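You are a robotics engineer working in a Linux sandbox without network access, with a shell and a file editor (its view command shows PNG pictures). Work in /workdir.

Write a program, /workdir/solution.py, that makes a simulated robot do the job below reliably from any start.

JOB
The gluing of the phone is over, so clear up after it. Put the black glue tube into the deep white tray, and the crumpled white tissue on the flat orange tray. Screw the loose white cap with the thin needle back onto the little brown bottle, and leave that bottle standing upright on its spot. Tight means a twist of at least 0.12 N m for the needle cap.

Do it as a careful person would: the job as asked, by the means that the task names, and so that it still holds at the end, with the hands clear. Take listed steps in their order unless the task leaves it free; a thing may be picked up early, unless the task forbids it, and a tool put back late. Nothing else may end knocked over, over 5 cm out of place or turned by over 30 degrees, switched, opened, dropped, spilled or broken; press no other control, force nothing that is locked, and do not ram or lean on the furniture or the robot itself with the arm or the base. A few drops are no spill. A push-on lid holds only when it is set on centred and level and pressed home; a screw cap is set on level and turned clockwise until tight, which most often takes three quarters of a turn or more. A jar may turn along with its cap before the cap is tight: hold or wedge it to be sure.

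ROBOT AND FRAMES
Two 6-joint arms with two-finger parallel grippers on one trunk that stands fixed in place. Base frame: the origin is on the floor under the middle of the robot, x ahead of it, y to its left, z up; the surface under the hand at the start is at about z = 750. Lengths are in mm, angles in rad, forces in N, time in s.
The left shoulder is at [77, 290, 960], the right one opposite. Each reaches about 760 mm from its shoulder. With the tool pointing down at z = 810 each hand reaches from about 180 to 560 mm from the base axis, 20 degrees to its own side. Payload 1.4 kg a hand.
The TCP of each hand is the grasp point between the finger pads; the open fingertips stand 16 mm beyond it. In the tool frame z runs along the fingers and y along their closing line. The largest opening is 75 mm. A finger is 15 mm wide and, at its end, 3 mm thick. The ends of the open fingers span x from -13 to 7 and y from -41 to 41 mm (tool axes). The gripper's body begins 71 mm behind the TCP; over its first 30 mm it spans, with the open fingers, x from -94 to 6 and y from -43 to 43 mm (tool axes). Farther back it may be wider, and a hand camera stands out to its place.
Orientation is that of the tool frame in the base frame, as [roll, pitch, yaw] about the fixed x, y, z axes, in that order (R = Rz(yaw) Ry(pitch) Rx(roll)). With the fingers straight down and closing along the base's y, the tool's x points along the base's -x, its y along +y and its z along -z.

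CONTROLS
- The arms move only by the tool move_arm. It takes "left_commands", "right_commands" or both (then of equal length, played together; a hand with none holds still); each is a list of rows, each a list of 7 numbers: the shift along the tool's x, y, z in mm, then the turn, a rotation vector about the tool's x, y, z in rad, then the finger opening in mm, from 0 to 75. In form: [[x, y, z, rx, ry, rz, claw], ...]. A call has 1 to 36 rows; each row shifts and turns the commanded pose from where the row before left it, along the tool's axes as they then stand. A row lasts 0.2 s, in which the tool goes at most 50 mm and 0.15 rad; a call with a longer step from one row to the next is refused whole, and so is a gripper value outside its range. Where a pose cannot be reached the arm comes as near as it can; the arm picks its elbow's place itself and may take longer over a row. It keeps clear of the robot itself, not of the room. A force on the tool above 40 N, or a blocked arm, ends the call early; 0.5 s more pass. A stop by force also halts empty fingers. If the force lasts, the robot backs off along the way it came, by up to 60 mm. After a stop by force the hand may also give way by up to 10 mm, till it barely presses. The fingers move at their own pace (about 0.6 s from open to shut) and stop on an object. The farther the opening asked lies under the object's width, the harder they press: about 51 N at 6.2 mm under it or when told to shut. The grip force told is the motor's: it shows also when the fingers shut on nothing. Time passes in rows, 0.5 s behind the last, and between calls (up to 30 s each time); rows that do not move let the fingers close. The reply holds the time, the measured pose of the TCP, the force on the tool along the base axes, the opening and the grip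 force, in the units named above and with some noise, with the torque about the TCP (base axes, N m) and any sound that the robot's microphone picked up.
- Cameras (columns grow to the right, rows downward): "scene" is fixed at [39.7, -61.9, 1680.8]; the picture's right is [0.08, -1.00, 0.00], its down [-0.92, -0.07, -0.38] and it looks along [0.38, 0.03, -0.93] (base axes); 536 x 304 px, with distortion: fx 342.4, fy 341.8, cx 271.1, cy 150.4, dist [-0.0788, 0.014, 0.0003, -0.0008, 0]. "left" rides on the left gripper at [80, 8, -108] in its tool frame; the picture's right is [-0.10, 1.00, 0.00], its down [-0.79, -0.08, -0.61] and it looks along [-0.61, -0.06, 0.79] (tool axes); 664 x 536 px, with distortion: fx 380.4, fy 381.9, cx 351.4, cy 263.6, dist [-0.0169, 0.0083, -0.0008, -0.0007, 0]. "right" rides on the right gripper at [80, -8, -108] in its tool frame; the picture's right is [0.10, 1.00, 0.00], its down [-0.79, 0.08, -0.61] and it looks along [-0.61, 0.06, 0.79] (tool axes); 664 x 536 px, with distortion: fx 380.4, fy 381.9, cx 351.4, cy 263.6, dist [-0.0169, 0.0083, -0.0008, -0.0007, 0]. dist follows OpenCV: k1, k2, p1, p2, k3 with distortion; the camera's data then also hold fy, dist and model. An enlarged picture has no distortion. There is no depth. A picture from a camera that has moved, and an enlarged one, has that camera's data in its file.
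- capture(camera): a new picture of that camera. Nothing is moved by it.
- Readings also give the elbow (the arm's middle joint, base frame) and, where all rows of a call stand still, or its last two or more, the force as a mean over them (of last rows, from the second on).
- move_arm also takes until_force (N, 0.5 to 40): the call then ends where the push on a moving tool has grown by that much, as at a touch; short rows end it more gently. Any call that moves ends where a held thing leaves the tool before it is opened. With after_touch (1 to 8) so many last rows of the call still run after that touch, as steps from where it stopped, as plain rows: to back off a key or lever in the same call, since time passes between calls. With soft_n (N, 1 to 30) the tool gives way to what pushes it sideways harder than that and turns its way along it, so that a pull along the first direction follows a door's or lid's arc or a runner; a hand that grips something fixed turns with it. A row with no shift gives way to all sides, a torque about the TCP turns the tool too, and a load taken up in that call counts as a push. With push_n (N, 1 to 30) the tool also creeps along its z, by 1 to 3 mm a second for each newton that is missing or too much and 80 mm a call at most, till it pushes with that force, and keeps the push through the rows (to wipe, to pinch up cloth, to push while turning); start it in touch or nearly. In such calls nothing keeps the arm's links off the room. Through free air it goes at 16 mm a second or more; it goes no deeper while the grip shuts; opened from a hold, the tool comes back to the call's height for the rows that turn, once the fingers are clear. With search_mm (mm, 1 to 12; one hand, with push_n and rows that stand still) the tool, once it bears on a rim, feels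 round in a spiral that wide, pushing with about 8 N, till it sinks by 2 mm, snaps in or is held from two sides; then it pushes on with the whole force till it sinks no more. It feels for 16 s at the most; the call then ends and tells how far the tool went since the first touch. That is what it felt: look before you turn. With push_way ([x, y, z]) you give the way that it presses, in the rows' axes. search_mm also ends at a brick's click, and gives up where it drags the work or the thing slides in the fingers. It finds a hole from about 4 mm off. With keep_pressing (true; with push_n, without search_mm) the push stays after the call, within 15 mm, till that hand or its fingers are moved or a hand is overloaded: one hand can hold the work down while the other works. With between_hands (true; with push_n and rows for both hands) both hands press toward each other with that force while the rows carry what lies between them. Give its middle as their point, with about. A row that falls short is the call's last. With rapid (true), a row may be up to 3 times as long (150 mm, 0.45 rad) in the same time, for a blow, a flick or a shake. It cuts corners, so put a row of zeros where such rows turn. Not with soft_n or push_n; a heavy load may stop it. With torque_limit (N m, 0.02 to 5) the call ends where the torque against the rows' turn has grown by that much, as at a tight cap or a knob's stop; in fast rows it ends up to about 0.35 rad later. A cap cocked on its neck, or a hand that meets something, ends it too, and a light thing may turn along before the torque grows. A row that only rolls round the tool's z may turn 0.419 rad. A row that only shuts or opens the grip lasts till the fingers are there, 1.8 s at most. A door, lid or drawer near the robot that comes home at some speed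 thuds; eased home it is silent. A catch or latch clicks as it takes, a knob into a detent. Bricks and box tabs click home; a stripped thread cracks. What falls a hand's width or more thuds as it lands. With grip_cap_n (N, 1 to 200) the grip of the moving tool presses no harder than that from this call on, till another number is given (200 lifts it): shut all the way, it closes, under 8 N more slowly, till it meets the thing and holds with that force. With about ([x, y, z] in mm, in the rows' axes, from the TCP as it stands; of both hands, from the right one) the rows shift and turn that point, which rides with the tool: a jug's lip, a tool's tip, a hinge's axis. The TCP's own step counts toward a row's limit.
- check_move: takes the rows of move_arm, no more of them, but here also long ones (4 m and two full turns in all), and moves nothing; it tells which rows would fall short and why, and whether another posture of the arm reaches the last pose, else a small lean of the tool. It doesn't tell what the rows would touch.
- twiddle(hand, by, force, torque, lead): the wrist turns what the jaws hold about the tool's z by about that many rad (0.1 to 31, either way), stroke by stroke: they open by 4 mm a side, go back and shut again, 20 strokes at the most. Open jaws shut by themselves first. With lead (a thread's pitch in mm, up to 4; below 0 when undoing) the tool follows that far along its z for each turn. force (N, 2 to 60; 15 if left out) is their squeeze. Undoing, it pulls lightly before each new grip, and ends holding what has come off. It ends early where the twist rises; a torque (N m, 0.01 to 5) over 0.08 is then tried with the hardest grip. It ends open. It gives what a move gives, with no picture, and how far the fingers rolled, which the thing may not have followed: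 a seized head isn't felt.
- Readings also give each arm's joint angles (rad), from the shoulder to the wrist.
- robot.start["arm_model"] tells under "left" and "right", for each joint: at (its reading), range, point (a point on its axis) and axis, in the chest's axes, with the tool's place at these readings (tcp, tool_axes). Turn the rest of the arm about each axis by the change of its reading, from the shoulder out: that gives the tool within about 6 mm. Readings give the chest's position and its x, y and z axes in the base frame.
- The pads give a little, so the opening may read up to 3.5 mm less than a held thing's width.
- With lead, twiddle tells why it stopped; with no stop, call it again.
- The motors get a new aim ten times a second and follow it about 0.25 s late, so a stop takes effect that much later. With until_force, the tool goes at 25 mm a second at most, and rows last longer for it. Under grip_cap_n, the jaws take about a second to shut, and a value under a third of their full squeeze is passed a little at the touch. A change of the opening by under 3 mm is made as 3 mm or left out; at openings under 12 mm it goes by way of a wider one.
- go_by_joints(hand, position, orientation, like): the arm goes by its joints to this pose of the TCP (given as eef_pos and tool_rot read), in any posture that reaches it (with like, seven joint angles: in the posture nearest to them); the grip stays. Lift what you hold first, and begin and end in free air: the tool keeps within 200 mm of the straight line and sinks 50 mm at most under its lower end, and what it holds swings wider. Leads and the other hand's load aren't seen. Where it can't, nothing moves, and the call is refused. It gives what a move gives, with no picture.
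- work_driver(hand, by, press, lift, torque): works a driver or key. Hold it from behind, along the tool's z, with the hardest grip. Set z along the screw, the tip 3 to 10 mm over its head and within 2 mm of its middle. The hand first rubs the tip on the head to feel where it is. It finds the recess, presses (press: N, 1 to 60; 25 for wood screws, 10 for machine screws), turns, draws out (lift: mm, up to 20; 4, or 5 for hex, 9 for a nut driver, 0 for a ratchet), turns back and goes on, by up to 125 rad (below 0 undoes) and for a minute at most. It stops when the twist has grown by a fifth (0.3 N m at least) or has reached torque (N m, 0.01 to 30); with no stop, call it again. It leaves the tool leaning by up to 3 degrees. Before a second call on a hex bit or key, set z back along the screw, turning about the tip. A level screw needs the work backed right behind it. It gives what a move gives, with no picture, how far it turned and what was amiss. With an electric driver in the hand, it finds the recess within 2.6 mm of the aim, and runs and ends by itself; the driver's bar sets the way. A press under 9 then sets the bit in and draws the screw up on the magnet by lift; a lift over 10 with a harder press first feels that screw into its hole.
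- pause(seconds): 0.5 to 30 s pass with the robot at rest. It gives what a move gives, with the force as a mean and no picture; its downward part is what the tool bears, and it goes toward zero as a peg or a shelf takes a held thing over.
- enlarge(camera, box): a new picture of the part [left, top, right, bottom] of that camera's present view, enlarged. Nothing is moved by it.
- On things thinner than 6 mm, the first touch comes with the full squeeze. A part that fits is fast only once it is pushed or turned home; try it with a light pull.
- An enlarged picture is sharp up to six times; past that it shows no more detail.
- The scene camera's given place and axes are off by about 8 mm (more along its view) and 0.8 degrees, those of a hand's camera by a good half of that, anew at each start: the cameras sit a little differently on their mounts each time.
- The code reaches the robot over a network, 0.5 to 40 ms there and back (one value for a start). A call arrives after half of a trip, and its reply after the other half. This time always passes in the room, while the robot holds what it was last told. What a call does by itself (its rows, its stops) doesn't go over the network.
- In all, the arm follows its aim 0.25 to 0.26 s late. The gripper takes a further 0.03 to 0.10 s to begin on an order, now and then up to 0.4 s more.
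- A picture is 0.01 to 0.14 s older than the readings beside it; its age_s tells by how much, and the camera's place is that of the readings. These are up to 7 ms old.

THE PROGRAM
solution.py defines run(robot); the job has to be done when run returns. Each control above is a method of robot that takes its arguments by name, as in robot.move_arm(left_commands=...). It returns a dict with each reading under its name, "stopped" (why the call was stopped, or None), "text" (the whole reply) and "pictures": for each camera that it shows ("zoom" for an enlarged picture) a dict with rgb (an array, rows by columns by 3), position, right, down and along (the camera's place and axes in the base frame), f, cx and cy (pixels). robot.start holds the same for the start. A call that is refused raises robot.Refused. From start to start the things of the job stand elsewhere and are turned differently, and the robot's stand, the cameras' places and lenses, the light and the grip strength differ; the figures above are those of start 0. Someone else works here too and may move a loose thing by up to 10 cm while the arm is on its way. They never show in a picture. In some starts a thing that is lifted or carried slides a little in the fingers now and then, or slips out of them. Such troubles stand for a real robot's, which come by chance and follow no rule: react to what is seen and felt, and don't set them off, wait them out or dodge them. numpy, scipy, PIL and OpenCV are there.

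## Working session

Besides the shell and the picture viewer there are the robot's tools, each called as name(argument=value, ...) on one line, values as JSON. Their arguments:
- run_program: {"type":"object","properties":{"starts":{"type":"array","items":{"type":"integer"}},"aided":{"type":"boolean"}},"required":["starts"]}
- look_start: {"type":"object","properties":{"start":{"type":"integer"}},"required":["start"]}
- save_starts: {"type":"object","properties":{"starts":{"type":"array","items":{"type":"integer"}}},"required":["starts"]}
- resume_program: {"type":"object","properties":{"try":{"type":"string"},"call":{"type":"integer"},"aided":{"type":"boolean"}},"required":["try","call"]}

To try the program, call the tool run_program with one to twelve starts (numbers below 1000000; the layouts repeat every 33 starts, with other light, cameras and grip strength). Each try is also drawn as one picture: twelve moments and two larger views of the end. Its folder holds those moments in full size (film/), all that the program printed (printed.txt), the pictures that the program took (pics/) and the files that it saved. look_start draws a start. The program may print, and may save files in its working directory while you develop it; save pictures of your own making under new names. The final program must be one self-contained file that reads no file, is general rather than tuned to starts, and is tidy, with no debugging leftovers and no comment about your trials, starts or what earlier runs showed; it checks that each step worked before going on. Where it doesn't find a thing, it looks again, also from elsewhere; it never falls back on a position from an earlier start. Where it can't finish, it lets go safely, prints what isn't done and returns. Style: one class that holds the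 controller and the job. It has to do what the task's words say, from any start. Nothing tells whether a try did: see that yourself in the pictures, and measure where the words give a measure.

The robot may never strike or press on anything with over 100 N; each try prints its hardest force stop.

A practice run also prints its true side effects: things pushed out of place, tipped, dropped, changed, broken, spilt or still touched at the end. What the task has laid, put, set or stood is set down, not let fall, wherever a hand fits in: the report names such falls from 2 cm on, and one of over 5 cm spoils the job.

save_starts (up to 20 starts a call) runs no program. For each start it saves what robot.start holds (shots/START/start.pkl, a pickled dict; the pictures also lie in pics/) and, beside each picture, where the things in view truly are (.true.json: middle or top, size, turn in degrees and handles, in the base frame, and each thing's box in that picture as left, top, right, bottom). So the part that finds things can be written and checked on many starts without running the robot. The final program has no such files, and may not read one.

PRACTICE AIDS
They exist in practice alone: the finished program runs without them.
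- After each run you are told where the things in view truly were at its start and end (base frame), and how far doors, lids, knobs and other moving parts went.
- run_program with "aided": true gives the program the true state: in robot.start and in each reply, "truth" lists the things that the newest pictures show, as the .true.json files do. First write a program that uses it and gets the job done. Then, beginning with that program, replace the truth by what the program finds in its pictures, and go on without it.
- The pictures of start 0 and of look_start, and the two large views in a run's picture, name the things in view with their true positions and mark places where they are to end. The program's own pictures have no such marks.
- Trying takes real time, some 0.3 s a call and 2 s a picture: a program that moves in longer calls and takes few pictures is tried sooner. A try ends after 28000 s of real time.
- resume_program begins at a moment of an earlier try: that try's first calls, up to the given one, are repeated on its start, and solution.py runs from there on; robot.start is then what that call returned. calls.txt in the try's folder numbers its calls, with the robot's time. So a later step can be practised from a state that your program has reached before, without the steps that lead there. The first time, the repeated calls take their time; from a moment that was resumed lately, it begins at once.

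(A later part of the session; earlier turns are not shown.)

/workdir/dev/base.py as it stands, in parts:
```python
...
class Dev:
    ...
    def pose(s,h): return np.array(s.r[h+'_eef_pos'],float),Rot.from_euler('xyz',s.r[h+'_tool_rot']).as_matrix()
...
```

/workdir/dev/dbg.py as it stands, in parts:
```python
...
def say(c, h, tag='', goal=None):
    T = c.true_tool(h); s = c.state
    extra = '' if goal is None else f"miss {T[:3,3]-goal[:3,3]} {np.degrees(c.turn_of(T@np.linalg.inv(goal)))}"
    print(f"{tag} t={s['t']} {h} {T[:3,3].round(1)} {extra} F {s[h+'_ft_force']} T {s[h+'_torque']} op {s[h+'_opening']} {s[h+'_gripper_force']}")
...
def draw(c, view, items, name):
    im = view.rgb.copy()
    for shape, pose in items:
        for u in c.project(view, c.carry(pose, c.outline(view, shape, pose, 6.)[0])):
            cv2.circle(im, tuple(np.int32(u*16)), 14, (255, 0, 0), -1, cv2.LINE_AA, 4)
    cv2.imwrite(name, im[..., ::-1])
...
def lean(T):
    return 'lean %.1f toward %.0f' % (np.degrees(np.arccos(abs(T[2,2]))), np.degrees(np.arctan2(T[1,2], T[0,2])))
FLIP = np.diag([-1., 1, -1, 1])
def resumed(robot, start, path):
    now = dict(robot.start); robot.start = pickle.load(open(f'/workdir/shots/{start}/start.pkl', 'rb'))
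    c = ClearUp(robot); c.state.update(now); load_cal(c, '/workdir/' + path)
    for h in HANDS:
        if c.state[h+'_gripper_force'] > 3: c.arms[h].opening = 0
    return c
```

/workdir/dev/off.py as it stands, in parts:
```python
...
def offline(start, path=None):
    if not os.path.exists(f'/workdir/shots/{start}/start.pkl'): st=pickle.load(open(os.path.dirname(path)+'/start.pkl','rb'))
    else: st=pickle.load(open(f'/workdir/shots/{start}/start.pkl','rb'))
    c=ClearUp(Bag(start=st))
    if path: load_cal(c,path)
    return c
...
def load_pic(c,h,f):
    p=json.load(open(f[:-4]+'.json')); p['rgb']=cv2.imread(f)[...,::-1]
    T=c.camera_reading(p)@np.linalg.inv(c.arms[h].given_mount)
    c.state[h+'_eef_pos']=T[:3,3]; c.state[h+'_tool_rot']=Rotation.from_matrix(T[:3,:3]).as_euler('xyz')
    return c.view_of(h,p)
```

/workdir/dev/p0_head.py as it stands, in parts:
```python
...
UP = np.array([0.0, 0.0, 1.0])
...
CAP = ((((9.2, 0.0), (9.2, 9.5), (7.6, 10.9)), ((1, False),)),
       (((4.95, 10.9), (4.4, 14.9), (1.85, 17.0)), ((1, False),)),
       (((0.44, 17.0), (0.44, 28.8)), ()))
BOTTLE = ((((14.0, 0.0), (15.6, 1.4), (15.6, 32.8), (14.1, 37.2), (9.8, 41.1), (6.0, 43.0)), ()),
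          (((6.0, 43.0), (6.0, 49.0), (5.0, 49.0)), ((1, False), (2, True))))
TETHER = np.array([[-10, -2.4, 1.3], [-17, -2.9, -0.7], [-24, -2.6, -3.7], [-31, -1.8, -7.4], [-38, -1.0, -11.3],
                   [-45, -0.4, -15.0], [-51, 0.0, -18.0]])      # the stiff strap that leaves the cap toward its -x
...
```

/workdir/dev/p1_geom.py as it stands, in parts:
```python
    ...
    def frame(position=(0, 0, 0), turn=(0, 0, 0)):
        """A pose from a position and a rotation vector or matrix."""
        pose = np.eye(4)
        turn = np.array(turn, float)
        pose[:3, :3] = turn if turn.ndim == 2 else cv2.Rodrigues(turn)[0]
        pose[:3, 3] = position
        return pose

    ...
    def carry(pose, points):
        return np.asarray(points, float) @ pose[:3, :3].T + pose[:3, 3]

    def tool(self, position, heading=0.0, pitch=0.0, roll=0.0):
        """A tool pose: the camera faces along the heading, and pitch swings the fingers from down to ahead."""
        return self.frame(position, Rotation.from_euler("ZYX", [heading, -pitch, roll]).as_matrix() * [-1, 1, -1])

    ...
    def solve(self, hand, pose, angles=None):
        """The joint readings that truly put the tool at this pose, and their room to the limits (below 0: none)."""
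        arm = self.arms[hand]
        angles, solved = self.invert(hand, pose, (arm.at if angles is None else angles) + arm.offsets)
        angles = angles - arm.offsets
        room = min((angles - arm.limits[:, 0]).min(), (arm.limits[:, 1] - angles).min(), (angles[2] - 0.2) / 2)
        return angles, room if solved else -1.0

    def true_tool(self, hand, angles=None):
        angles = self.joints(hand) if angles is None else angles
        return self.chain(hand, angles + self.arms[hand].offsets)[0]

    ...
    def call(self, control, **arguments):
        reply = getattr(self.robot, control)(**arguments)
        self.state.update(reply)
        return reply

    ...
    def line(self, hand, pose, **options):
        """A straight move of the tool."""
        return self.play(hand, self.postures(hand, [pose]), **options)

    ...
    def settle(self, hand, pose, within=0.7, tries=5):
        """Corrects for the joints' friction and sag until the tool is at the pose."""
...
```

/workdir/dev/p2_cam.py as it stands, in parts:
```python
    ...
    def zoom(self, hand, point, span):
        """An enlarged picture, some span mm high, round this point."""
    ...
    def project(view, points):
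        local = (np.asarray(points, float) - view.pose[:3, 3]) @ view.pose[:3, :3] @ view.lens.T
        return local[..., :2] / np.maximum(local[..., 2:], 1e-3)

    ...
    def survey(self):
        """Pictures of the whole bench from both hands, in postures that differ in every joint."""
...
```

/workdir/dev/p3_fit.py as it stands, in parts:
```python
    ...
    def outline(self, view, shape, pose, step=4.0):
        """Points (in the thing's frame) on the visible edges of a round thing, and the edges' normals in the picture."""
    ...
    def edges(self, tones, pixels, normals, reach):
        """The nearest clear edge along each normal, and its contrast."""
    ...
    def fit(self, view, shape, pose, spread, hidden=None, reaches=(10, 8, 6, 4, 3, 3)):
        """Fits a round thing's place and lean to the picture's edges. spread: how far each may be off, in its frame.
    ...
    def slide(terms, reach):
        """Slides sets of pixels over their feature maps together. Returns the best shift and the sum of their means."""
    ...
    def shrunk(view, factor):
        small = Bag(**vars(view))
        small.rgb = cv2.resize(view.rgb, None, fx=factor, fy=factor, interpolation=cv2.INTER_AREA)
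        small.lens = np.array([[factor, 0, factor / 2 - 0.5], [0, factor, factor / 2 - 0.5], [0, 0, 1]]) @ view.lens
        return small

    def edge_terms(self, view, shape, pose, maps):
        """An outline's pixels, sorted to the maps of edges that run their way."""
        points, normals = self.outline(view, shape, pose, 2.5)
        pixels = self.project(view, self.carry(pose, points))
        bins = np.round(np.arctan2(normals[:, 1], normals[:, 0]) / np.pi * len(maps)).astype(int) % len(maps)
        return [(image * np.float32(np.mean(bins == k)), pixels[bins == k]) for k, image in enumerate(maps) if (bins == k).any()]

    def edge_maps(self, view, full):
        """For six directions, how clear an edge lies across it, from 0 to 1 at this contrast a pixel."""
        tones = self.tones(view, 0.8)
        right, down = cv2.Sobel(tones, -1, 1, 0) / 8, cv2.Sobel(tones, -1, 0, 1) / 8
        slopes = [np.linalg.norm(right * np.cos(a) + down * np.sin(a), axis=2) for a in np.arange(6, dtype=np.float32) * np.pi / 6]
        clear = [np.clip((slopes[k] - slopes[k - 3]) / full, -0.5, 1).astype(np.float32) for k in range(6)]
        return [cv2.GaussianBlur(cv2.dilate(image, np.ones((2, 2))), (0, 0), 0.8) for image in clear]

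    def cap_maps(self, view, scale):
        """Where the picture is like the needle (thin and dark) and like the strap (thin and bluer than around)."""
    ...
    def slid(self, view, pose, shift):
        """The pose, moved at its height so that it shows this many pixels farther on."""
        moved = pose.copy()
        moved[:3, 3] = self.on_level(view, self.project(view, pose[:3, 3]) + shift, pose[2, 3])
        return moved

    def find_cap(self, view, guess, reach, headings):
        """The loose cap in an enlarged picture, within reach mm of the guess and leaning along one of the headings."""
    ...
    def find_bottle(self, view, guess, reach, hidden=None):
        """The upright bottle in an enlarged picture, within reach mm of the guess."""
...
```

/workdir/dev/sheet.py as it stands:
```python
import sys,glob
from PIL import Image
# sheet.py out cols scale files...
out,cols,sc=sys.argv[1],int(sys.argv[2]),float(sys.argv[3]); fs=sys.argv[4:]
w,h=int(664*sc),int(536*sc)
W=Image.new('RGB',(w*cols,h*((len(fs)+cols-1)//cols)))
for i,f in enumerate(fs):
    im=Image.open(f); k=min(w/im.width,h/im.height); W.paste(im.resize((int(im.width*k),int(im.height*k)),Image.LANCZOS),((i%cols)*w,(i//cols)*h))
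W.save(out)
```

```bash
cd /workdir; cat dev/p3_fit.py dev/dbg.py dev/off.py dev/e6.py dev/mk.sh
```

```text
    # ---------------------------------------------------------------- fitting round things to a picture

    def outline(self, view, shape, pose, step=4.0):
        """Points (in the thing's frame) on the visible edges of a round thing, and the edges' normals in the picture."""
        angles = np.arange(48) * np.pi / 24
        circle = np.c_[np.cos(angles), np.sin(angles)]
        eye = self.carry(np.linalg.inv(pose), view.pose[:3, 3])
        facing = circle @ eye[:2] > 0.35 * np.linalg.norm(eye[:2])
        points, normals, nearer = [], [], []
        for profile, creases in shape[::-1]:
            rings = np.concatenate([np.c_[radius * circle, np.full(48, height)] for radius, height in profile])
            pixels = self.project(view, self.carry(pose, rings)).astype(np.float32)
            hull = cv2.convexHull(pixels, returnPoints=False)[:, 0]
            sides = list(zip(hull, np.roll(hull, -1)))
            for ring, whole in creases:
                index = 48 * ring + np.arange(48)
                sides += list(zip(index[facing | whole], np.roll(index, -1)[facing | whole]))
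            ahead = 0.0
            for a, b in sides:
                along = pixels[b] - pixels[a]
                length = max(float(np.linalg.norm(along)), 1e-6)
                for share in np.arange(ahead, length, step) / length:
                    pixel = (pixels[a] + share * along).tolist()
                    if all(cv2.pointPolygonTest(other, pixel, True) < -step / 2 for other in nearer):
                        points.append(rings[a] + share * (rings[b] - rings[a]))
                        normals.append([along[1] / length, -along[0] / length])
                ahead = (ahead - length) % step
            nearer.append(pixels[hull])
        return np.array(points).reshape(-1, 3), np.array(normals).reshape(-1, 2)

    @staticmethod
    def tones(view, blur=1.0):
        """The picture in logarithms, where contrasts do not depend on the light."""
        return cv2.GaussianBlur(np.log(view.rgb.astype(np.float32) + 20), (0, 0), blur)

    @staticmethod
    def sample(image, pixels):
        return cv2.remap(image, np.asarray(pixels, np.float32), None, cv2.INTER_LINEAR, borderMode=cv2.BORDER_REPLICATE)

    def edges(self, tones, pixels, normals, reach):
        """The nearest clear edge along each normal, and its contrast."""
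        steps = np.arange(-reach - 1, reach + 1.01, 0.5)
        across, along = pixels[:, None] + steps[:, None] * normals[:, None], normals[:, None, ::-1] * [1, -1]
        profile = sum(self.sample(tones, across + k * along) for k in (-2, 0, 2)) / 3
        contrast, steps = np.linalg.norm(profile[:, 4:] - profile[:, :-4], axis=2), steps[2:-2]
        liking = np.minimum(contrast, 0.12 + 0.1 * contrast) * np.exp(-(steps / reach) ** 2)
        peak = (contrast[:, 1:-1] >= contrast[:, :-2]) & (contrast[:, 1:-1] >= contrast[:, 2:])
        best, rows = (liking[:, 1:-1] * peak).argmax(1) + 1, np.arange(len(pixels))
        before, top, after = (contrast[rows, best + k] for k in (-1, 0, 1))
        fine = np.clip(0.25 * (before - after) / np.minimum(before - 2 * top + after, -1e-9), -0.25, 0.25)
        return pixels + normals * (steps[best] + fine)[:, None], top * peak[rows, best - 1]

    def fit(self, view, shape, pose, spread, hidden=None, reaches=(10, 8, 6, 4, 3, 3)):
        """Fits a round thing's place and lean to the picture's edges. spread: how far each may be off, in its frame.

        Returns the pose and the share of the outline that lies on edges.
        """
        tones, size = self.tones(view), np.array(view.rgb.shape[1::-1])
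        change, spread, share = np.zeros(5), np.array(spread, float), 0.0

        def moved(change):
            return pose @ self.frame(change[:3], [*change[3:], 0])

        for reach in reaches:
            points, normals = self.outline(view, shape, moved(change))
            pixels = self.project(view, self.carry(moved(change), points))
            shown = ((pixels > 3) & (pixels < size - 4)).all(1)
            if hidden is not None:
                shown[shown] = ~hidden[pixels[shown, 1].astype(int), pixels[shown, 0].astype(int)]
            if shown.sum() < 25:
                return moved(change), 0.0
            points, normals = points[shown], normals[shown]
            found, contrast = self.edges(tones, pixels[shown], normals, reach)

            def gaps(change):
                return ((self.project(view, self.carry(moved(change), points)) - found) * normals).sum(1)

            for _ in range(3):
                gap = gaps(change)
                weight = np.minimum(contrast / 0.05, 1) / np.hypot(1, gap / (reach / 4)) / max(1.5, reach / 2)
                slope = np.stack([(gaps(change + nudge) - gap) / 1e-3 for nudge in np.diag(spread) * 1e-3], 1) * weight[:, None]
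                change = change - spread * np.linalg.solve(slope.T @ slope + np.eye(5), slope.T @ (gap * weight) + change / spread)
            share = float(np.mean((np.abs(gaps(change)) < 1.2) & (contrast > 0.02)))
        return moved(change), share

    @staticmethod
    def slide(terms, reach):
        """Slides sets of pixels over their feature maps together. Returns the best shift and the sum of their means."""
        side = 2 * reach + 1
        total = np.zeros((side, side), np.float32)
        for image, pixels in terms:
            padded = np.pad(image, side)
            corners = np.round(pixels).astype(int) + reach + 1
            for x, y in corners[((corners >= 0) & (corners <= np.array(image.shape[::-1]) + side)).all(1)]:
                total += padded[y:y + side, x:x + side] / len(pixels)
        y, x = np.unravel_index(np.argmax(total), total.shape)
        return np.array([x, y]) - reach, float(total[y, x])

    def scale(self, view, point):
        """Pixels to the millimetre at this point."""
        return view.lens[0, 0] / ((point - view.pose[:3, 3]) @ view.pose[:3, 2])

    @staticmethod
    def shrunk(view, factor):
        small = Bag(**vars(view))
        small.rgb = cv2.resize(view.rgb, None, fx=factor, fy=factor, interpolation=cv2.INTER_AREA)
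        small.lens = np.array([[factor, 0, factor / 2 - 0.5], [0, factor, factor / 2 - 0.5], [0, 0, 1]]) @ view.lens
        return small

    def edge_terms(self, view, shape, pose, maps):
        """An outline's pixels, sorted to the maps of edges that run their way."""
        points, normals = self.outline(view, shape, pose, 2.5)
        pixels = self.project(view, self.carry(pose, points))
        bins = np.round(np.arctan2(normals[:, 1], normals[:, 0]) / np.pi * len(maps)).astype(int) % len(maps)
        return [(image * np.float32(np.mean(bins == k)), pixels[bins == k]) for k, image in enumerate(maps) if (bins == k).any()]

    def edge_maps(self, view, full):
        """For six directions, how clear an edge lies across it, from 0 to 1 at this contrast a pixel."""
        tones = self.tones(view, 0.8)
        right, down = cv2.Sobel(tones, -1, 1, 0) / 8, cv2.Sobel(tones, -1, 0, 1) / 8
        slopes = [np.linalg.norm(right * np.cos(a) + down * np.sin(a), axis=2) for a in np.arange(6, dtype=np.float32) * np.pi / 6]
        clear = [np.clip((slopes[k] - slopes[k - 3]) / full, -0.5, 1).astype(np.float32) for k in range(6)]
        return [cv2.GaussianBlur(cv2.dilate(image, np.ones((2, 2))), (0, 0), 0.8) for image in clear]

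    def cap_maps(self, view, scale):
        """Where the picture is like the needle (thin and dark) and like the strap (thin and bluer than around)."""
        tones = self.tones(view, 0.6)
        grey, blue = tones.mean(2), cv2.GaussianBlur(tones[..., 2] + tones[..., 1] - 2 * tones[..., 0], (0, 0), max(0.5 * scale, 0.8))

        def disc(width):
            return cv2.getStructuringElement(cv2.MORPH_ELLIPSE, (2 * int(width * scale / 2) + 3,) * 2)

        needle = np.clip(cv2.morphologyEx(grey, cv2.MORPH_BLACKHAT, disc(2.0)) / 0.4, 0, 1)
        strap = np.clip(cv2.morphologyEx(blue, cv2.MORPH_TOPHAT, disc(6.0)) / 0.2, 0, 1)
        return cv2.dilate(needle, np.ones((2, 2))), cv2.GaussianBlur(cv2.dilate(strap, disc(2.0)), (0, 0), scale)

    def resting_cap(self, place, heading):
        turn = Rotation.from_euler("ZY", [heading, CAP_LEAN]).as_matrix()
        return self.frame([place[0], place[1], BENCH + CAP[0][0][0][0] * np.sin(CAP_LEAN)], turn)

    def slid(self, view, pose, shift):
        """The pose, moved at its height so that it shows this many pixels farther on."""
        moved = pose.copy()
        moved[:3, 3] = self.on_level(view, self.project(view, pose[:3, 3]) + shift, pose[2, 3])
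        return moved

    def find_cap(self, view, guess, reach, headings):
        """The loose cap in an enlarged picture, within reach mm of the guess and leaning along one of the headings."""
        small = self.shrunk(view, min(1.0, 2.5 / self.scale(view, guess)))
        scale = self.scale(small, guess)
        edges, (needle, strap) = self.edge_maps(small, 0.04), self.cap_maps(small, scale)
        best = (-1.0, None)
        for heading in headings:
            pose = self.resting_cap(guess, heading)
            for span in (reach, 4):
                terms = self.edge_terms(small, CAP, pose, edges)
                terms += [(needle, self.project(small, self.carry(pose, np.outer(np.linspace(18, 28, 8), UP)))),
                          (strap, self.project(small, self.carry(pose, TETHER)))]
                shift, score = self.slide(terms, int(span * scale))
                pose = self.slid(small, pose, shift)
            best = max(best, (score, pose), key=lambda found: found[0])
        pose, share = self.fit(view, CAP, best[1], [4, 4, 4, 0.12, 0.08])
        return pose, share, best[0]

    def find_bottle(self, view, guess, reach, hidden=None):
        """The upright bottle in an enlarged picture, within reach mm of the guess."""
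        small = self.shrunk(view, min(1.0, 2.0 / self.scale(view, guess)))
        scale, pose, tones = self.scale(small, guess), self.frame(guess), self.tones(small)
        edges = self.edge_maps(small, 0.06)
        brown = tones[..., 0] - tones[..., 2]
        brown = np.clip((brown - np.median(brown)) / 0.15, 0, 1)
        for span in (reach, 4):
            body = self.project(small, self.carry(pose, [[x, y, z] for x in (-8, 8) for y in (-8, 8) for z in (5, 15, 25, 35)]))
            shift, score = self.slide(self.edge_terms(small, BOTTLE, pose, edges) + [(brown, body)], int(span * scale))
            pose = self.slid(small, pose, shift)
        pose, share = self.fit(view, BOTTLE, pose, [4, 4, 4, 0.03, 0.03], hidden)
        return pose, share, score


import pickle, time
np.set_printoptions(precision=2, suppress=True, linewidth=160)
def say(c, h, tag='', goal=None):
    T = c.true_tool(h); s = c.state
    extra = '' if goal is None else f"miss {T[:3,3]-goal[:3,3]} {np.degrees(c.turn_of(T@np.linalg.inv(goal)))}"
    print(f"{tag} t={s['t']} {h} {T[:3,3].round(1)} {extra} F {s[h+'_ft_force']} T {s[h+'_torque']} op {s[h+'_opening']} {s[h+'_gripper_force']}")
def truth(c, name):
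    t = c.state['truth']; t = t['things'] if isinstance(t, dict) else t
    t = [x for x in t if x['name'] == name]
    return t[0] if t else None
def draw(c, view, items, name):
    im = view.rgb.copy()
    for shape, pose in items:
        for u in c.project(view, c.carry(pose, c.outline(view, shape, pose, 6.)[0])):
            cv2.circle(im, tuple(np.int32(u*16)), 14, (255, 0, 0), -1, cv2.LINE_AA, 4)
    cv2.imwrite(name, im[..., ::-1])
def save_views(c, views, name):
    out = []
    for v in views:
        d = dict(vars(v)); d['rgb'] = cv2.imencode('.png', v.rgb)[1]; out.append(d)
    pickle.dump((out, {h: dict(vars(a)) for h, a in c.arms.items()}), open(name, 'wb'))
def cal(c, name):
    views = c.survey(); c.calibrate(views); save_views(c, views, name)
    for h in HANDS: print(np.degrees(c.arms[h].offsets), c.arms[h].mount[:3,3])
    return views
def load_cal(c, path):
    for h, a in pickle.load(open(path, 'rb'))[1].items():
        for k in ('offsets', 'mount', 'free', 'given_mount'): setattr(c.arms[h], k, a[k])
        c.arms[h].opening = c.state[h+'_opening']
def lean(T):
    return 'lean %.1f toward %.0f' % (np.degrees(np.arccos(abs(T[2,2]))), np.degrees(np.arctan2(T[1,2], T[0,2])))
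FLIP = np.diag([-1., 1, -1, 1])
def resumed(robot, start, path):
    now = dict(robot.start); robot.start = pickle.load(open(f'/workdir/shots/{start}/start.pkl', 'rb'))
    c = ClearUp(robot); c.state.update(now); load_cal(c, '/workdir/' + path)
    for h in HANDS:
        if c.state[h+'_gripper_force'] > 3: c.arms[h].opening = 0
    return c
import glob, json, os, sys
src=''.join(open(f).read() for f in sorted(glob.glob('/workdir/dev/p?_*.py')))+open('/workdir/dev/dbg.py').read()
exec(compile(src,'main','exec'))
def offline(start, path=None):
    if not os.path.exists(f'/workdir/shots/{start}/start.pkl'): st=pickle.load(open(os.path.dirname(path)+'/start.pkl','rb'))
    else: st=pickle.load(open(f'/workdir/shots/{start}/start.pkl','rb'))
    c=ClearUp(Bag(start=st))
    if path: load_cal(c,path)
    return c
def load_views(path):
    vs=[Bag(**d) for d in pickle.load(open(path,'rb'))[0]]
    for v in vs: v.rgb=cv2.imdecode(v.rgb,1)
    return vs
def load_pic(c,h,f):
    p=json.load(open(f[:-4]+'.json')); p['rgb']=cv2.imread(f)[...,::-1]
    T=c.camera_reading(p)@np.linalg.inv(c.arms[h].given_mount)
    c.state[h+'_eef_pos']=T[:3,3]; c.state[h+'_tool_rot']=Rotation.from_matrix(T[:3,:3]).as_euler('xyz')
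    return c.view_of(h,p)
def run(robot):
    h='right'
    c=resumed(robot,0,'runs/009_start0/survey.pkl')
    cap=c.resting_cap([354,-43],np.radians(50))
    held=c.frame([0,0,14])@c.frame([0,0,0],[0,np.radians(5),0])@c.frame([0,0,5])@FLIP; held[0,3]+=.5
    c.arms[h].opening=45
    c.swing(h,c.tool([330,-70,880],np.radians(50),0))
    for back in (50,28,10):
        goal=c.shifted(cap@np.linalg.inv(held),[0,0,back]); print(c.solve(h,goal))
        c.line(h,goal,pace=.5,rest=1); say(c,h,'pre',goal); c.settle(h,goal); say(c,h,'pre',goal)
        v=c.zoom(h,cap[:3,3]+[-5,-5,8],75); head=np.arctan2(cap[1,2],cap[0,2])
        p,share,score=c.find_cap(v,cap[:3,3],15,head+np.radians([-10,0,10])); print('cap',p[:3,3],lean(p),share,score); draw(c,v,[(CAP,p)],f'cap{back}.png')
        cap=c.resting_cap(p[:3,3],np.arctan2(p[1,2],p[0,2])); cap[2,3]=p[2,3]
    goal=cap@np.linalg.inv(held); c.line(h,goal,pace=.2,rest=1); say(c,h,'at',goal); c.settle(h,goal); say(c,h,'at',goal)
    v=c.zoom(h,cap[:3,3]+[0,0,8],55); p,share=c.fit(v,CAP,cap,[3,3,3,.05,.05]); draw(c,v,[(CAP,p)],'cap0.png'); q=np.linalg.inv(v.tool)@p; print(q[:3,3],q[:3,2],share)
    c.grip(h,24); c.grip(h,0,grip_cap_n=20); say(c,h,'shut',goal)
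    c.line(h,c.shifted(goal,[0,0,40]),pace=.3); c.swing(h,c.tool([345,-100,850],np.radians(50),0)); say(c,h,'up')
    T=c.true_tool(h); v=c.zoom(h,c.carry(T,[0,0,8]),55); p,share=c.fit(v,CAP,T@held,[3,1,3,.03,.1]); draw(c,v,[(CAP,p)],'held.png'); q=np.linalg.inv(v.tool)@p; print(q[:3,3],q[:3,2],share)
    c.state.update(robot.capture(camera='scene')); b=np.array(truth(c,'needle bottle')['centre'])*[1,1,0]+[0,0,750]
    for z in (90,60,45):
        c.swing(h,c.tool(b+[0,0,49+19+z-30],np.radians(60),0)); c.state.update(robot.capture(camera='right')); b=np.array(truth(c,'needle bottle')['centre'])*[1,1,0]+[0,0,750]
        v=c.zoom(h,b+[0,0,35],90); p,share,score=c.find_bottle(v,b,15); print('bottle',b,p[:3,3],lean(p),share,score); draw(c,v,[(BOTTLE,p)],f'bot{z}.png')
#!/bin/bash
cd /workdir/dev; cat p?_*.py dbg.py "$@" > /workdir/solution.py
```

```bash
cd /workdir; ls runs/011_start0 runs/011_start0/pics runs/011_start0/film; cat runs/011_start0/printed.txt; tail -45 runs/011_start0/calls.txt | cut -c1-200
```

```text
runs/011_start0:
bot45.png
bot60.png
bot90.png
calls.txt
cap0.png
cap10.png
cap28.png
cap50.png
film
film.png
held.png
pics
printed.txt
solution.py

runs/011_start0/film:
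00_67s.png
01_73s.png
02_73s.png
03_78s.png
04_84s.png
05_84s.png
06_90s.png
07_90s.png
08_95s.png
09_99s.png
10_99s.png
11_102s.png

runs/011_start0/pics:
080_zoom.json
080_zoom.png
088_zoom.json
088_zoom.png
095_zoom.json
095_zoom.png
099_zoom.json
099_zoom.png
105_zoom.json
105_zoom.png
106_scene.json
106_scene.png
108_right.json
108_right.png
109_zoom.json
109_zoom.png
111_right.json
111_right.png
112_zoom.json
112_zoom.png
114_right.json
114_right.png
115_zoom.json
115_zoom.png
(array([ 0.74,  1.  ,  0.97,  1.36,  1.6 , -0.09]), np.float64(0.1753085432561603))
pre t=75.5 right [360.2 -37.3 819.5] miss [ 2.89  1.71 -1.67] [-0.16 -0.05 -0.17] F [-4.8, -4.9, -0.1] T [0.04, 0.01, 0.05] op 44.9 0.2
pre t=80.1 right [357.5 -39.  821.8] miss [0.16 0.07 0.68] [ 0.01 -0.12 -0.07] F [3.7, 2.0, -1.2] T [0.01, 0.03, -0.01] op 44.9 0.1
cap [343.27 -49.45 741.37] lean 19.1 toward 51 0.8313253012048193 2.1512320041656494
(array([ 0.75,  0.99,  1.13,  1.21,  1.6 , -0.09]), np.float64(0.32505645644177994))
pre t=81.4 right [345.7 -43.4 788.2] miss [-0.83  2.08  0.51] [ 0.38 -0.14  0.15] F [4.3, 3.9, -0.9] T [-0.02, -0.01, -0.04] op 44.9 0.0
pre t=86.0 right [348.4 -44.3 787.2] miss [ 1.83  1.11 -0.42] [ 0.35 -0.27 -0.23] F [0.4, 0.7, -0.3] T [-0.01, 0.07, -0.01] op 44.9 0.0
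cap [343.13 -51.06 742.  ] lean 18.9 toward 50 0.8582677165354331 2.1135904788970947
(array([ 0.75,  1.02,  1.16,  1.16,  1.6 , -0.08]), np.float64(0.3739587828568631))
pre t=87.0 right [347.5 -44.2 773.4] miss [1.03 2.89 3.16] [ 0.47 -0.64  0.11] F [-0.2, 0.5, 1.3] T [-0.02, 0.01, 0.02] op 44.9 0.1
pre t=90.7 right [346.3 -47.4 769.8] miss [-0.19 -0.27 -0.52] [ 0.07  0.11 -0.12] F [0.6, -0.1, -1.6] T [-0.04, 0.01, -0.01] op 44.9 0.1
cap [342.88 -51.1  742.82] lean 18.6 toward 50 0.8866396761133604 1.973313570022583
at t=92.0 right [347.2 -45.1 764. ] miss [0.92 2.01 2.93] [ 0.38 -0.56  0.07] F [-0.4, -1.1, 2.8] T [0.01, 0.01, 0.03] op 44.9 0.0
at t=93.8 right [346.  -47.5 760.9] miss [-0.26 -0.32 -0.16] [-0.14  0.14 -0.08] F [1.3, -0.1, -0.6] T [0.04, -0.02, -0.01] op 44.9 0.1
[ 0.55  0.14 18.73] [-0.09  0.   -1.  ] 0.7911764705882353
shut t=96.3 right [345.4 -47.6 760.8] miss [-0.88 -0.44 -0.35] [ 0.02  0.23 -0.01] F [4.1, 5.1, 0.8] T [-0.03, 0.0, 0.04] op 17.8 18.7
up t=99.2 right [346.9 -99.2 853.9]  F [5.3, 4.4, 1.1] T [-0.06, -0.03, -0.07] op 17.8 18.4
[-0.88  0.7  19.09] [-0.   -0.04 -1.  ] 0.6235294117647059
bottle [ 347. -251.  750.] [ 336.92 -252.34  737.9 ] lean 1.1 toward -23 0.9248366013071896 1.4842603206634521
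bottle [ 347. -251.  750.] [ 336.38 -253.33  737.81] lean 1.0 toward -15 0.9833887043189369 1.7746657133102417
bottle [ 347. -251.  750.] [ 335.56 -252.97  739.38] lean 0.7 toward -2 0.8223684210526315 1.7832125425338745
54 64.5 s move_arm
55 65.2 s move_arm
56 65.2 s capture
57 67.2 s move_arm
58 73.3 s move_arm
59 74.0 s move_arm
60 75.5 s move_arm
61 76.5 s move_arm
62 77.4 s move_arm
63 78.3 s move_arm
64 79.2 s move_arm
65 80.1 s move_arm
66 80.2 s enlarge
67 81.4 s move_arm
68 82.3 s move_arm
69 83.2 s move_arm
70 84.2 s move_arm
71 85.1 s move_arm
72 86.0 s move_arm
73 86.0 s enlarge
74 87.0 s move_arm
75 88.0 s move_arm
76 88.9 s move_arm
77 89.8 s move_arm
78 90.7 s move_arm
79 90.7 s enlarge
80 92.0 s move_arm
81 92.9 s move_arm
82 93.8 s move_arm
83 93.8 s enlarge
84 95.0 s move_arm
85 96.3 s move_arm
86 97.6 s move_arm
87 99.2 s move_arm
88 99.2 s enlarge
89 99.2 s capture
90 100.8 s move_arm
91 100.8 s capture
92 100.8 s enlarge
93 101.6 s move_arm
94 101.6 s capture
95 101.6 s enlarge
96 102.4 s move_arm
97 102.4 s capture
98 102.5 s enlarge
```

View /workdir/runs/011_start0/bot45.png

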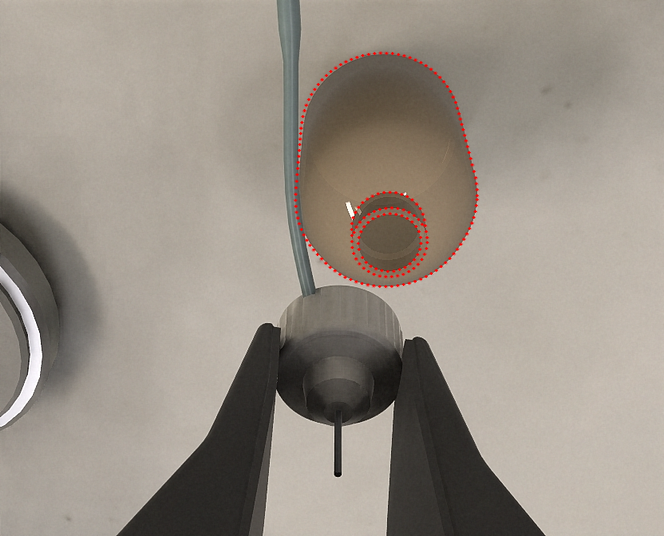

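View /workdir/runs/011_start0/held.png

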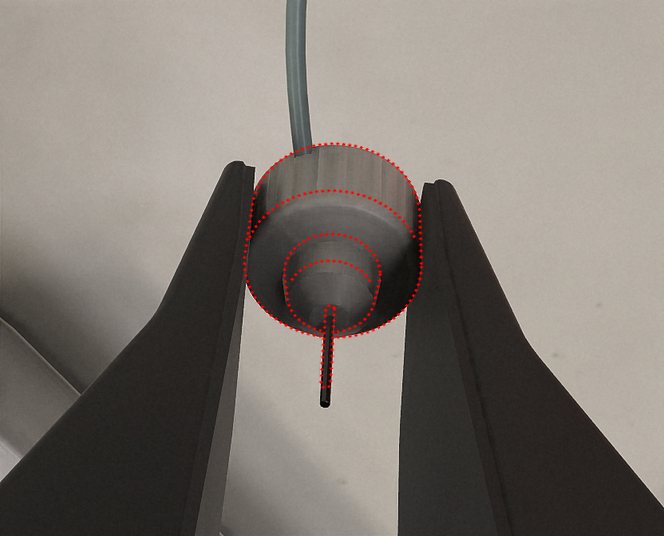

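```bash
cd /workdir; cat > /tmp/t1.py <<'EOF'
exec(open('/workdir/dev/off.py').read())
c=offline(0,'/workdir/runs/009_start0/survey.pkl'); h='right'
def needle_tip(self, view, pose):
    base, tip = self.project(view, self.carry(pose, [[0,0,17],[0,0,28.8]]))
    scale=self.scale(view,pose[:3,3])
    grey=self.tones(view,0.7).mean(2)
    k=cv2.getStructuringElement(cv2.MORPH_ELLIPSE,(2*int(scale)+3,)*2)
    thin=cv2.morphologyEx(grey,cv2.MORPH_BLACKHAT,k)
    way=(tip-base)/np.linalg.norm(tip-base)
    labels,n=ndimage.label(thin>0.35)
    best=None
    for i in range(1,n+1):
        p=np.argwhere(labels==i)[:,::-1]
        if len(p)<2*scale**2: continue
        d=np.linalg.norm(p.mean(0)-(base+2*tip)/3)
        if best is None or d<best[0]: best=(d,p)
    p=best[1]; al=p@way
    end=p[al>al.max()-0.9*scale].mean(0)
    return end
def fit2(self, view, shape, pose, spread, mark, reaches=(16,12,10, 8, 6, 4, 3, 3)):
        tones, size = self.tones(view), np.array(view.rgb.shape[1::-1])
        change, spread, share = np.zeros(5), np.array(spread, float), 0.0
        def moved(change):
            return pose @ self.frame(change[:3], [*change[3:], 0])
        for reach in reaches:
            points, normals = self.outline(view, shape, moved(change))
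            pixels = self.project(view, self.carry(moved(change), points))
            found, contrast = self.edges(tones, pixels, normals, reach)
            def gaps(change):
                return np.r_[((self.project(view, self.carry(moved(change), points)) - found) * normals).sum(1), self.project(view,self.carry(moved(change),[0,0,28.8]))-mark]
            for _ in range(3):
                gap = gaps(change)
                weight = np.r_[np.minimum(contrast / 0.05, 1) / np.hypot(1, gap[:-2] / (reach / 4)) / max(1.5, reach / 2),3,3]
                slope = np.stack([(gaps(change + nudge) - gap) / 1e-3 for nudge in np.diag(spread) * 1e-3], 1) * weight[:, None]
                change = change - spread * np.linalg.solve(slope.T @ slope + np.eye(5), slope.T @ (gap * weight) + change / spread)
            share = float(np.mean((np.abs(gaps(change)[:-2]) < 1.2) & (contrast > 0.02)))
        return moved(change), share
held=c.frame([0,0,14])@c.frame([0,0,0],[0,np.radians(5),0])@c.frame([0,0,5])@FLIP; held[0,3]+=.5
for n in (105,109,112,115):
    v=load_pic(c,h,f'runs/011_start0/pics/{n}_zoom.png')
    g=v.tool@held
    try: m=needle_tip(c,v,g)
    except Exception as e: print(e); continue
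    p,share=fit2(c,v,CAP,g,[3,1,3,.03,.15],m); q=np.linalg.inv(v.tool)@p; print(n,m,q[:3,3],q[:3,2],share, c.scale(v,p[:3,3]))
    draw(c,v,[(CAP,p)],f'/tmp/h{n}.png')
EOF
python /tmp/t1.py; python dev/sheet.py /tmp/s.png 2 1 /tmp/h105.png /tmp/h115.png
```

```text
105 [324.74 402.64] [-0.16  0.57 18.51] [-0.1  -0.03 -0.99] 0.781437125748503 9.199342462811808
109 [273.07 531.54] [ 3.24 -0.53 11.27] [ 0.51 -0.27 -0.82] 0.21671826625386997 8.945897023910947
112 [325. 532.] [-3.2   0.91 28.39] [-0.03 -0.01 -1.  ] 0.5643939393939394 7.037234563386976
115 [337.5  472.89] [ 0.78  0.38 24.62] [-0.12  0.   -0.99] 0.7020408163265306 6.713646447325198
```

View /tmp/s.png

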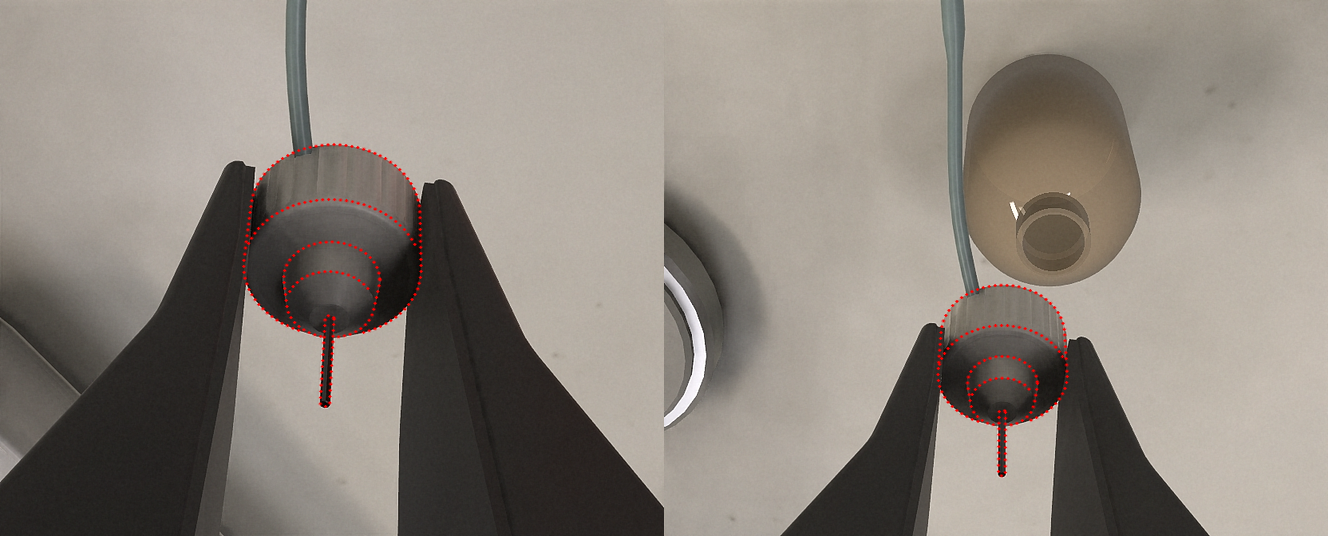

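```bash
cd /workdir; python - <<'EOF'
import cv2,numpy as np
ims=[]
for n in (108,111,114):
    im=cv2.imread(f'runs/011_start0/pics/{n}_right.png')
    ims.append(cv2.resize(im[200:400,250:450],None,fx=2.5,fy=2.5,interpolation=cv2.INTER_CUBIC))
cv2.imwrite('/tmp/s.png',np.hstack(ims))
EOF
```

```text
(no output)
```

View /tmp/s.png

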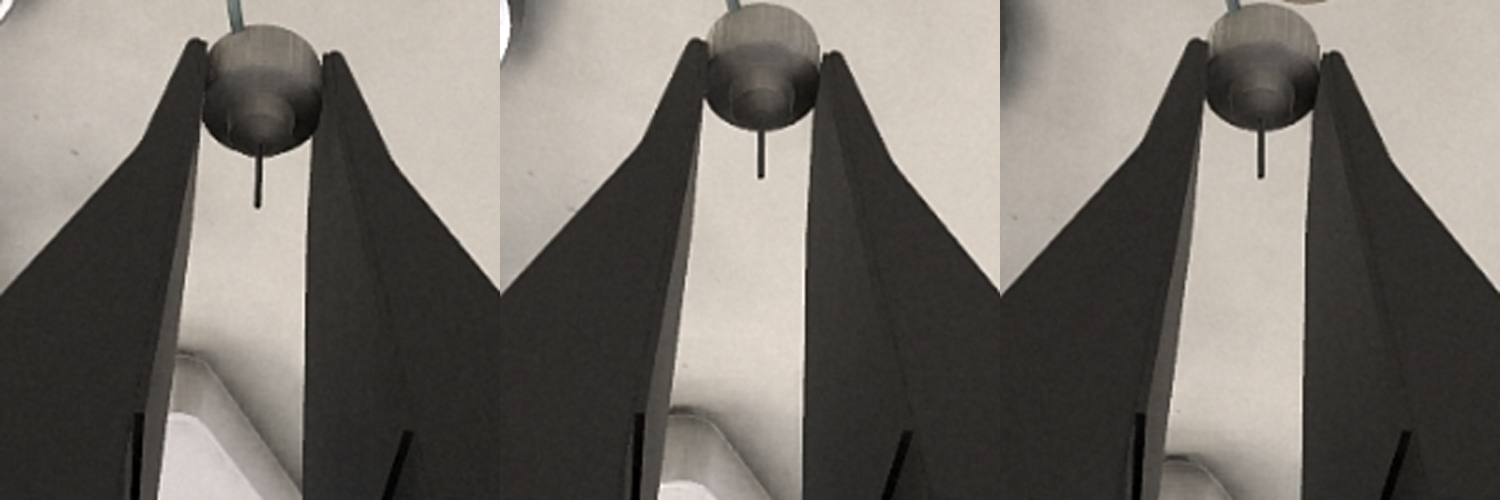

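```bash
cd /workdir; python - <<'EOF'
s=open('dev/p3_fit.py').read()
a=s.index('    def find_cap(')
b=s.index('    def find_bottle(')
new='''    def find_cap(self, view, guesses, reach, spread=(4, 4, 4, 0.12, 0.08), hidden=None):
        """The cap in an enlarged picture, turned like one of the guessed poses and within reach mm of it."""
        small = self.shrunk(view, min(1.0, 3.0 / self.scale(view, guesses[0][:3, 3])))
        scale = self.scale(small, guesses[0][:3, 3])
        edges, (needle, strap) = self.edge_maps(small, 0.04), self.cap_maps(small, scale)
        marks = ((needle, np.outer(np.linspace(18, 28, 8), UP)), (-0.3 * needle, np.outer([30.5, 32], UP)), (strap, TETHER))
        best = (-1.0, None)
        for pose in guesses:
            for span in (reach, 4):
                terms = [(image, self.project(small, self.carry(pose, points))) for image, points in marks]
                shift, score = self.slide(terms + self.edge_terms(small, CAP, pose, edges), int(span * scale))
                pose = self.slid(small, pose, shift)
            best = max(best, (score, pose), key=lambda found: found[0])
        pose, share = self.fit(view, CAP, best[1], spread, hidden)
        return pose, share, best[0]

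'''
open('dev/p3_fit.py','w').write(s[:a]+new+s[b:])
EOF
cat > /tmp/t1.py <<'EOF'
exec(open('/workdir/dev/off.py').read())
c=offline(0,'/workdir/runs/009_start0/survey.pkl'); h='right'
held=c.frame([0,0,14])@c.frame([0,0,0],[0,np.radians(0),0])@c.frame([0,0,5])@FLIP; held[0,3]+=.5
for n in (105,115):
    v=load_pic(c,h,f'runs/011_start0/pics/{n}_zoom.png')
    gs=[v.tool@held@c.frame(turn=[0,a,0]) for a in np.radians(np.arange(-16,17,4))]
    t=time.time()
    p,share,score=c.find_cap(v,gs,10,[4,2,6,.03,.1]); q=np.linalg.inv(v.tool)@p; print(n,q[:3,3],q[:3,2],share,score, time.time()-t)
    p,share=c.fit(v,CAP,p,[4,2,6,.03,.1]); q=np.linalg.inv(v.tool)@p; print(n,q[:3,3],q[:3,2],share,score, time.time()-t)
    draw(c,v,[(CAP,p)],f'/tmp/h{n}.png')
EOF
python /tmp/t1.py; python dev/sheet.py /tmp/s.png 2 1 /tmp/h105.png /tmp/h115.png
```

```text
105 [-0.17  0.58 18.53] [-0.1  -0.03 -0.99] 0.781437125748503 1.8358536958694458 0.1315324306488037
105 [-0.18  0.59 18.53] [-0.1  -0.03 -0.99] 0.7904191616766467 1.8358536958694458 0.16750240325927734
115 [ 0.8   0.39 24.61] [-0.13 -0.   -0.99] 0.7061224489795919 1.7134265899658203 0.12051916122436523
115 [ 0.77  0.4  24.66] [-0.13 -0.   -0.99] 0.7090163934426229 1.7134265899658203 0.1517629623413086
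```

View /tmp/s.png

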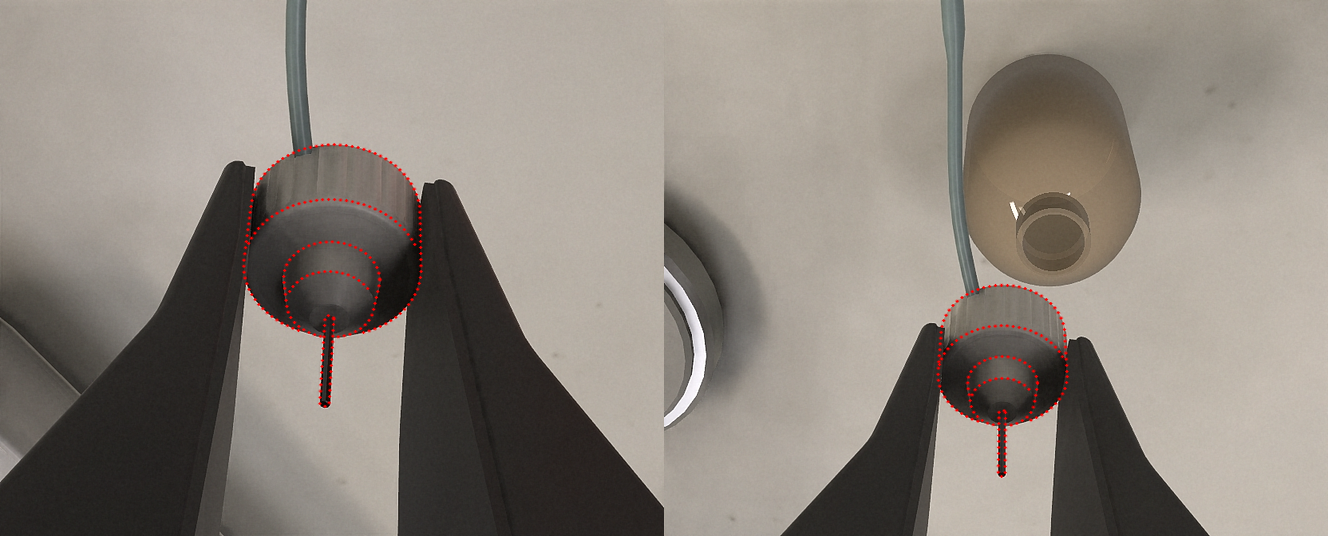

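```bash
cd /workdir; cat >> dev/p3_fit.py <<'EOF'
    def covered(self, view, cap=None):
        """The part of a picture that the fingers, and the cap at this pose, may cover."""
        mask, half = np.zeros(view.rgb.shape[:2], np.uint8), view.opening / 2
        solids = [self.carry(view.tool, [(x, side * (half + y), z) for z, xs, ys in ((16.5, (-4, 7.5), (-0.5, 4)), (-35, (-30, 7.5), (-0.5, 22)))
                                         for x in xs for y in ys]) for side in (-1, 1)]
        if cap is not None:
            ring = np.c_[np.cos(np.arange(25) / 4), np.sin(np.arange(25) / 4)]
            solids.append(self.carry(cap, np.concatenate([np.c_[r * ring, np.full(25, z)] for r, z in ((9.7, -0.3), (9.7, 11), (1, 29))])))
            strap = self.project(view, self.carry(cap, TETHER)).astype(np.int32)
            cv2.polylines(mask, [strap], False, 1, int(4 * self.scale(view, cap[:3, 3])) + 1)
        for solid in solids:
            cv2.fillConvexPoly(mask, cv2.convexHull(self.project(view, solid).astype(np.int32)), 1)
        return mask > 0

EOF
cat > dev/e7.py <<'EOF'
def both(c,h,held,bot,name,span=80):
    T=c.true_tool(h); mid=(c.carry(T@held,[0,0,20])+c.carry(bot,[0,0,20]))/2
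    v=c.zoom(h,mid,span)
    gs=[v.tool@held@c.frame(turn=[0,a,0]) for a in np.radians(np.arange(-8,9,4))]
    p,share,score=c.find_cap(v,gs,10,[4,2,6,.03,.1]); q=np.linalg.inv(v.tool)@p
    b,bs,bsc=c.find_bottle(v,bot[:3,3],8,c.covered(v,p))
    r=np.linalg.inv(b)@p
    print(name,'held',q[:3,3],q[:3,2],round(share,2),'bottle',b[:3,3],lean(b),round(bs,2),'rel',r[:3,3],lean(r))
    draw(c,v,[(CAP,p),(BOTTLE,b)],name+'.png')
    return q,b
def run(robot):
    h='right'
    c=resumed(robot,0,'runs/009_start0/survey.pkl')
    held=c.frame([0.8,0.4,24.6],[0,np.radians(7),0])@FLIP
    bot=c.frame([336,-253,739])
    yaw=np.radians(100)
    for gap in (25,25,10,3,3):
        held,bot=both(c,h,held,bot,f'g{gap}')
        goal=c.frame(bot[:3,3]+[0,0,49+gap],[0,0,yaw])@np.linalg.inv(held)
        c.line(h,goal,pace=.4,rest=1); c.settle(h,goal); say(c,h,'gap',goal)
    held,bot=both(c,h,held,bot,f'g3b')
    for gap in (0,-2,-4,-6):
        goal=c.frame(bot[:3,3]+[0,0,49+gap],[0,0,yaw])@np.linalg.inv(held)
        print(c.line(h,goal,pace=.05,rest=3)); say(c,h,'gap',goal)
        both(c,h,held,bot,f'd{-gap}')
    r=c.call('move_arm',right_commands=[[0,0,0,0,0,0,0]]*8,push_n=6); print(r['text']); say(c,h,'push')
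    both(c,h,held,bot,'pushed')
EOF
dev/mk.sh e7.py
```

```text
(no output)
```

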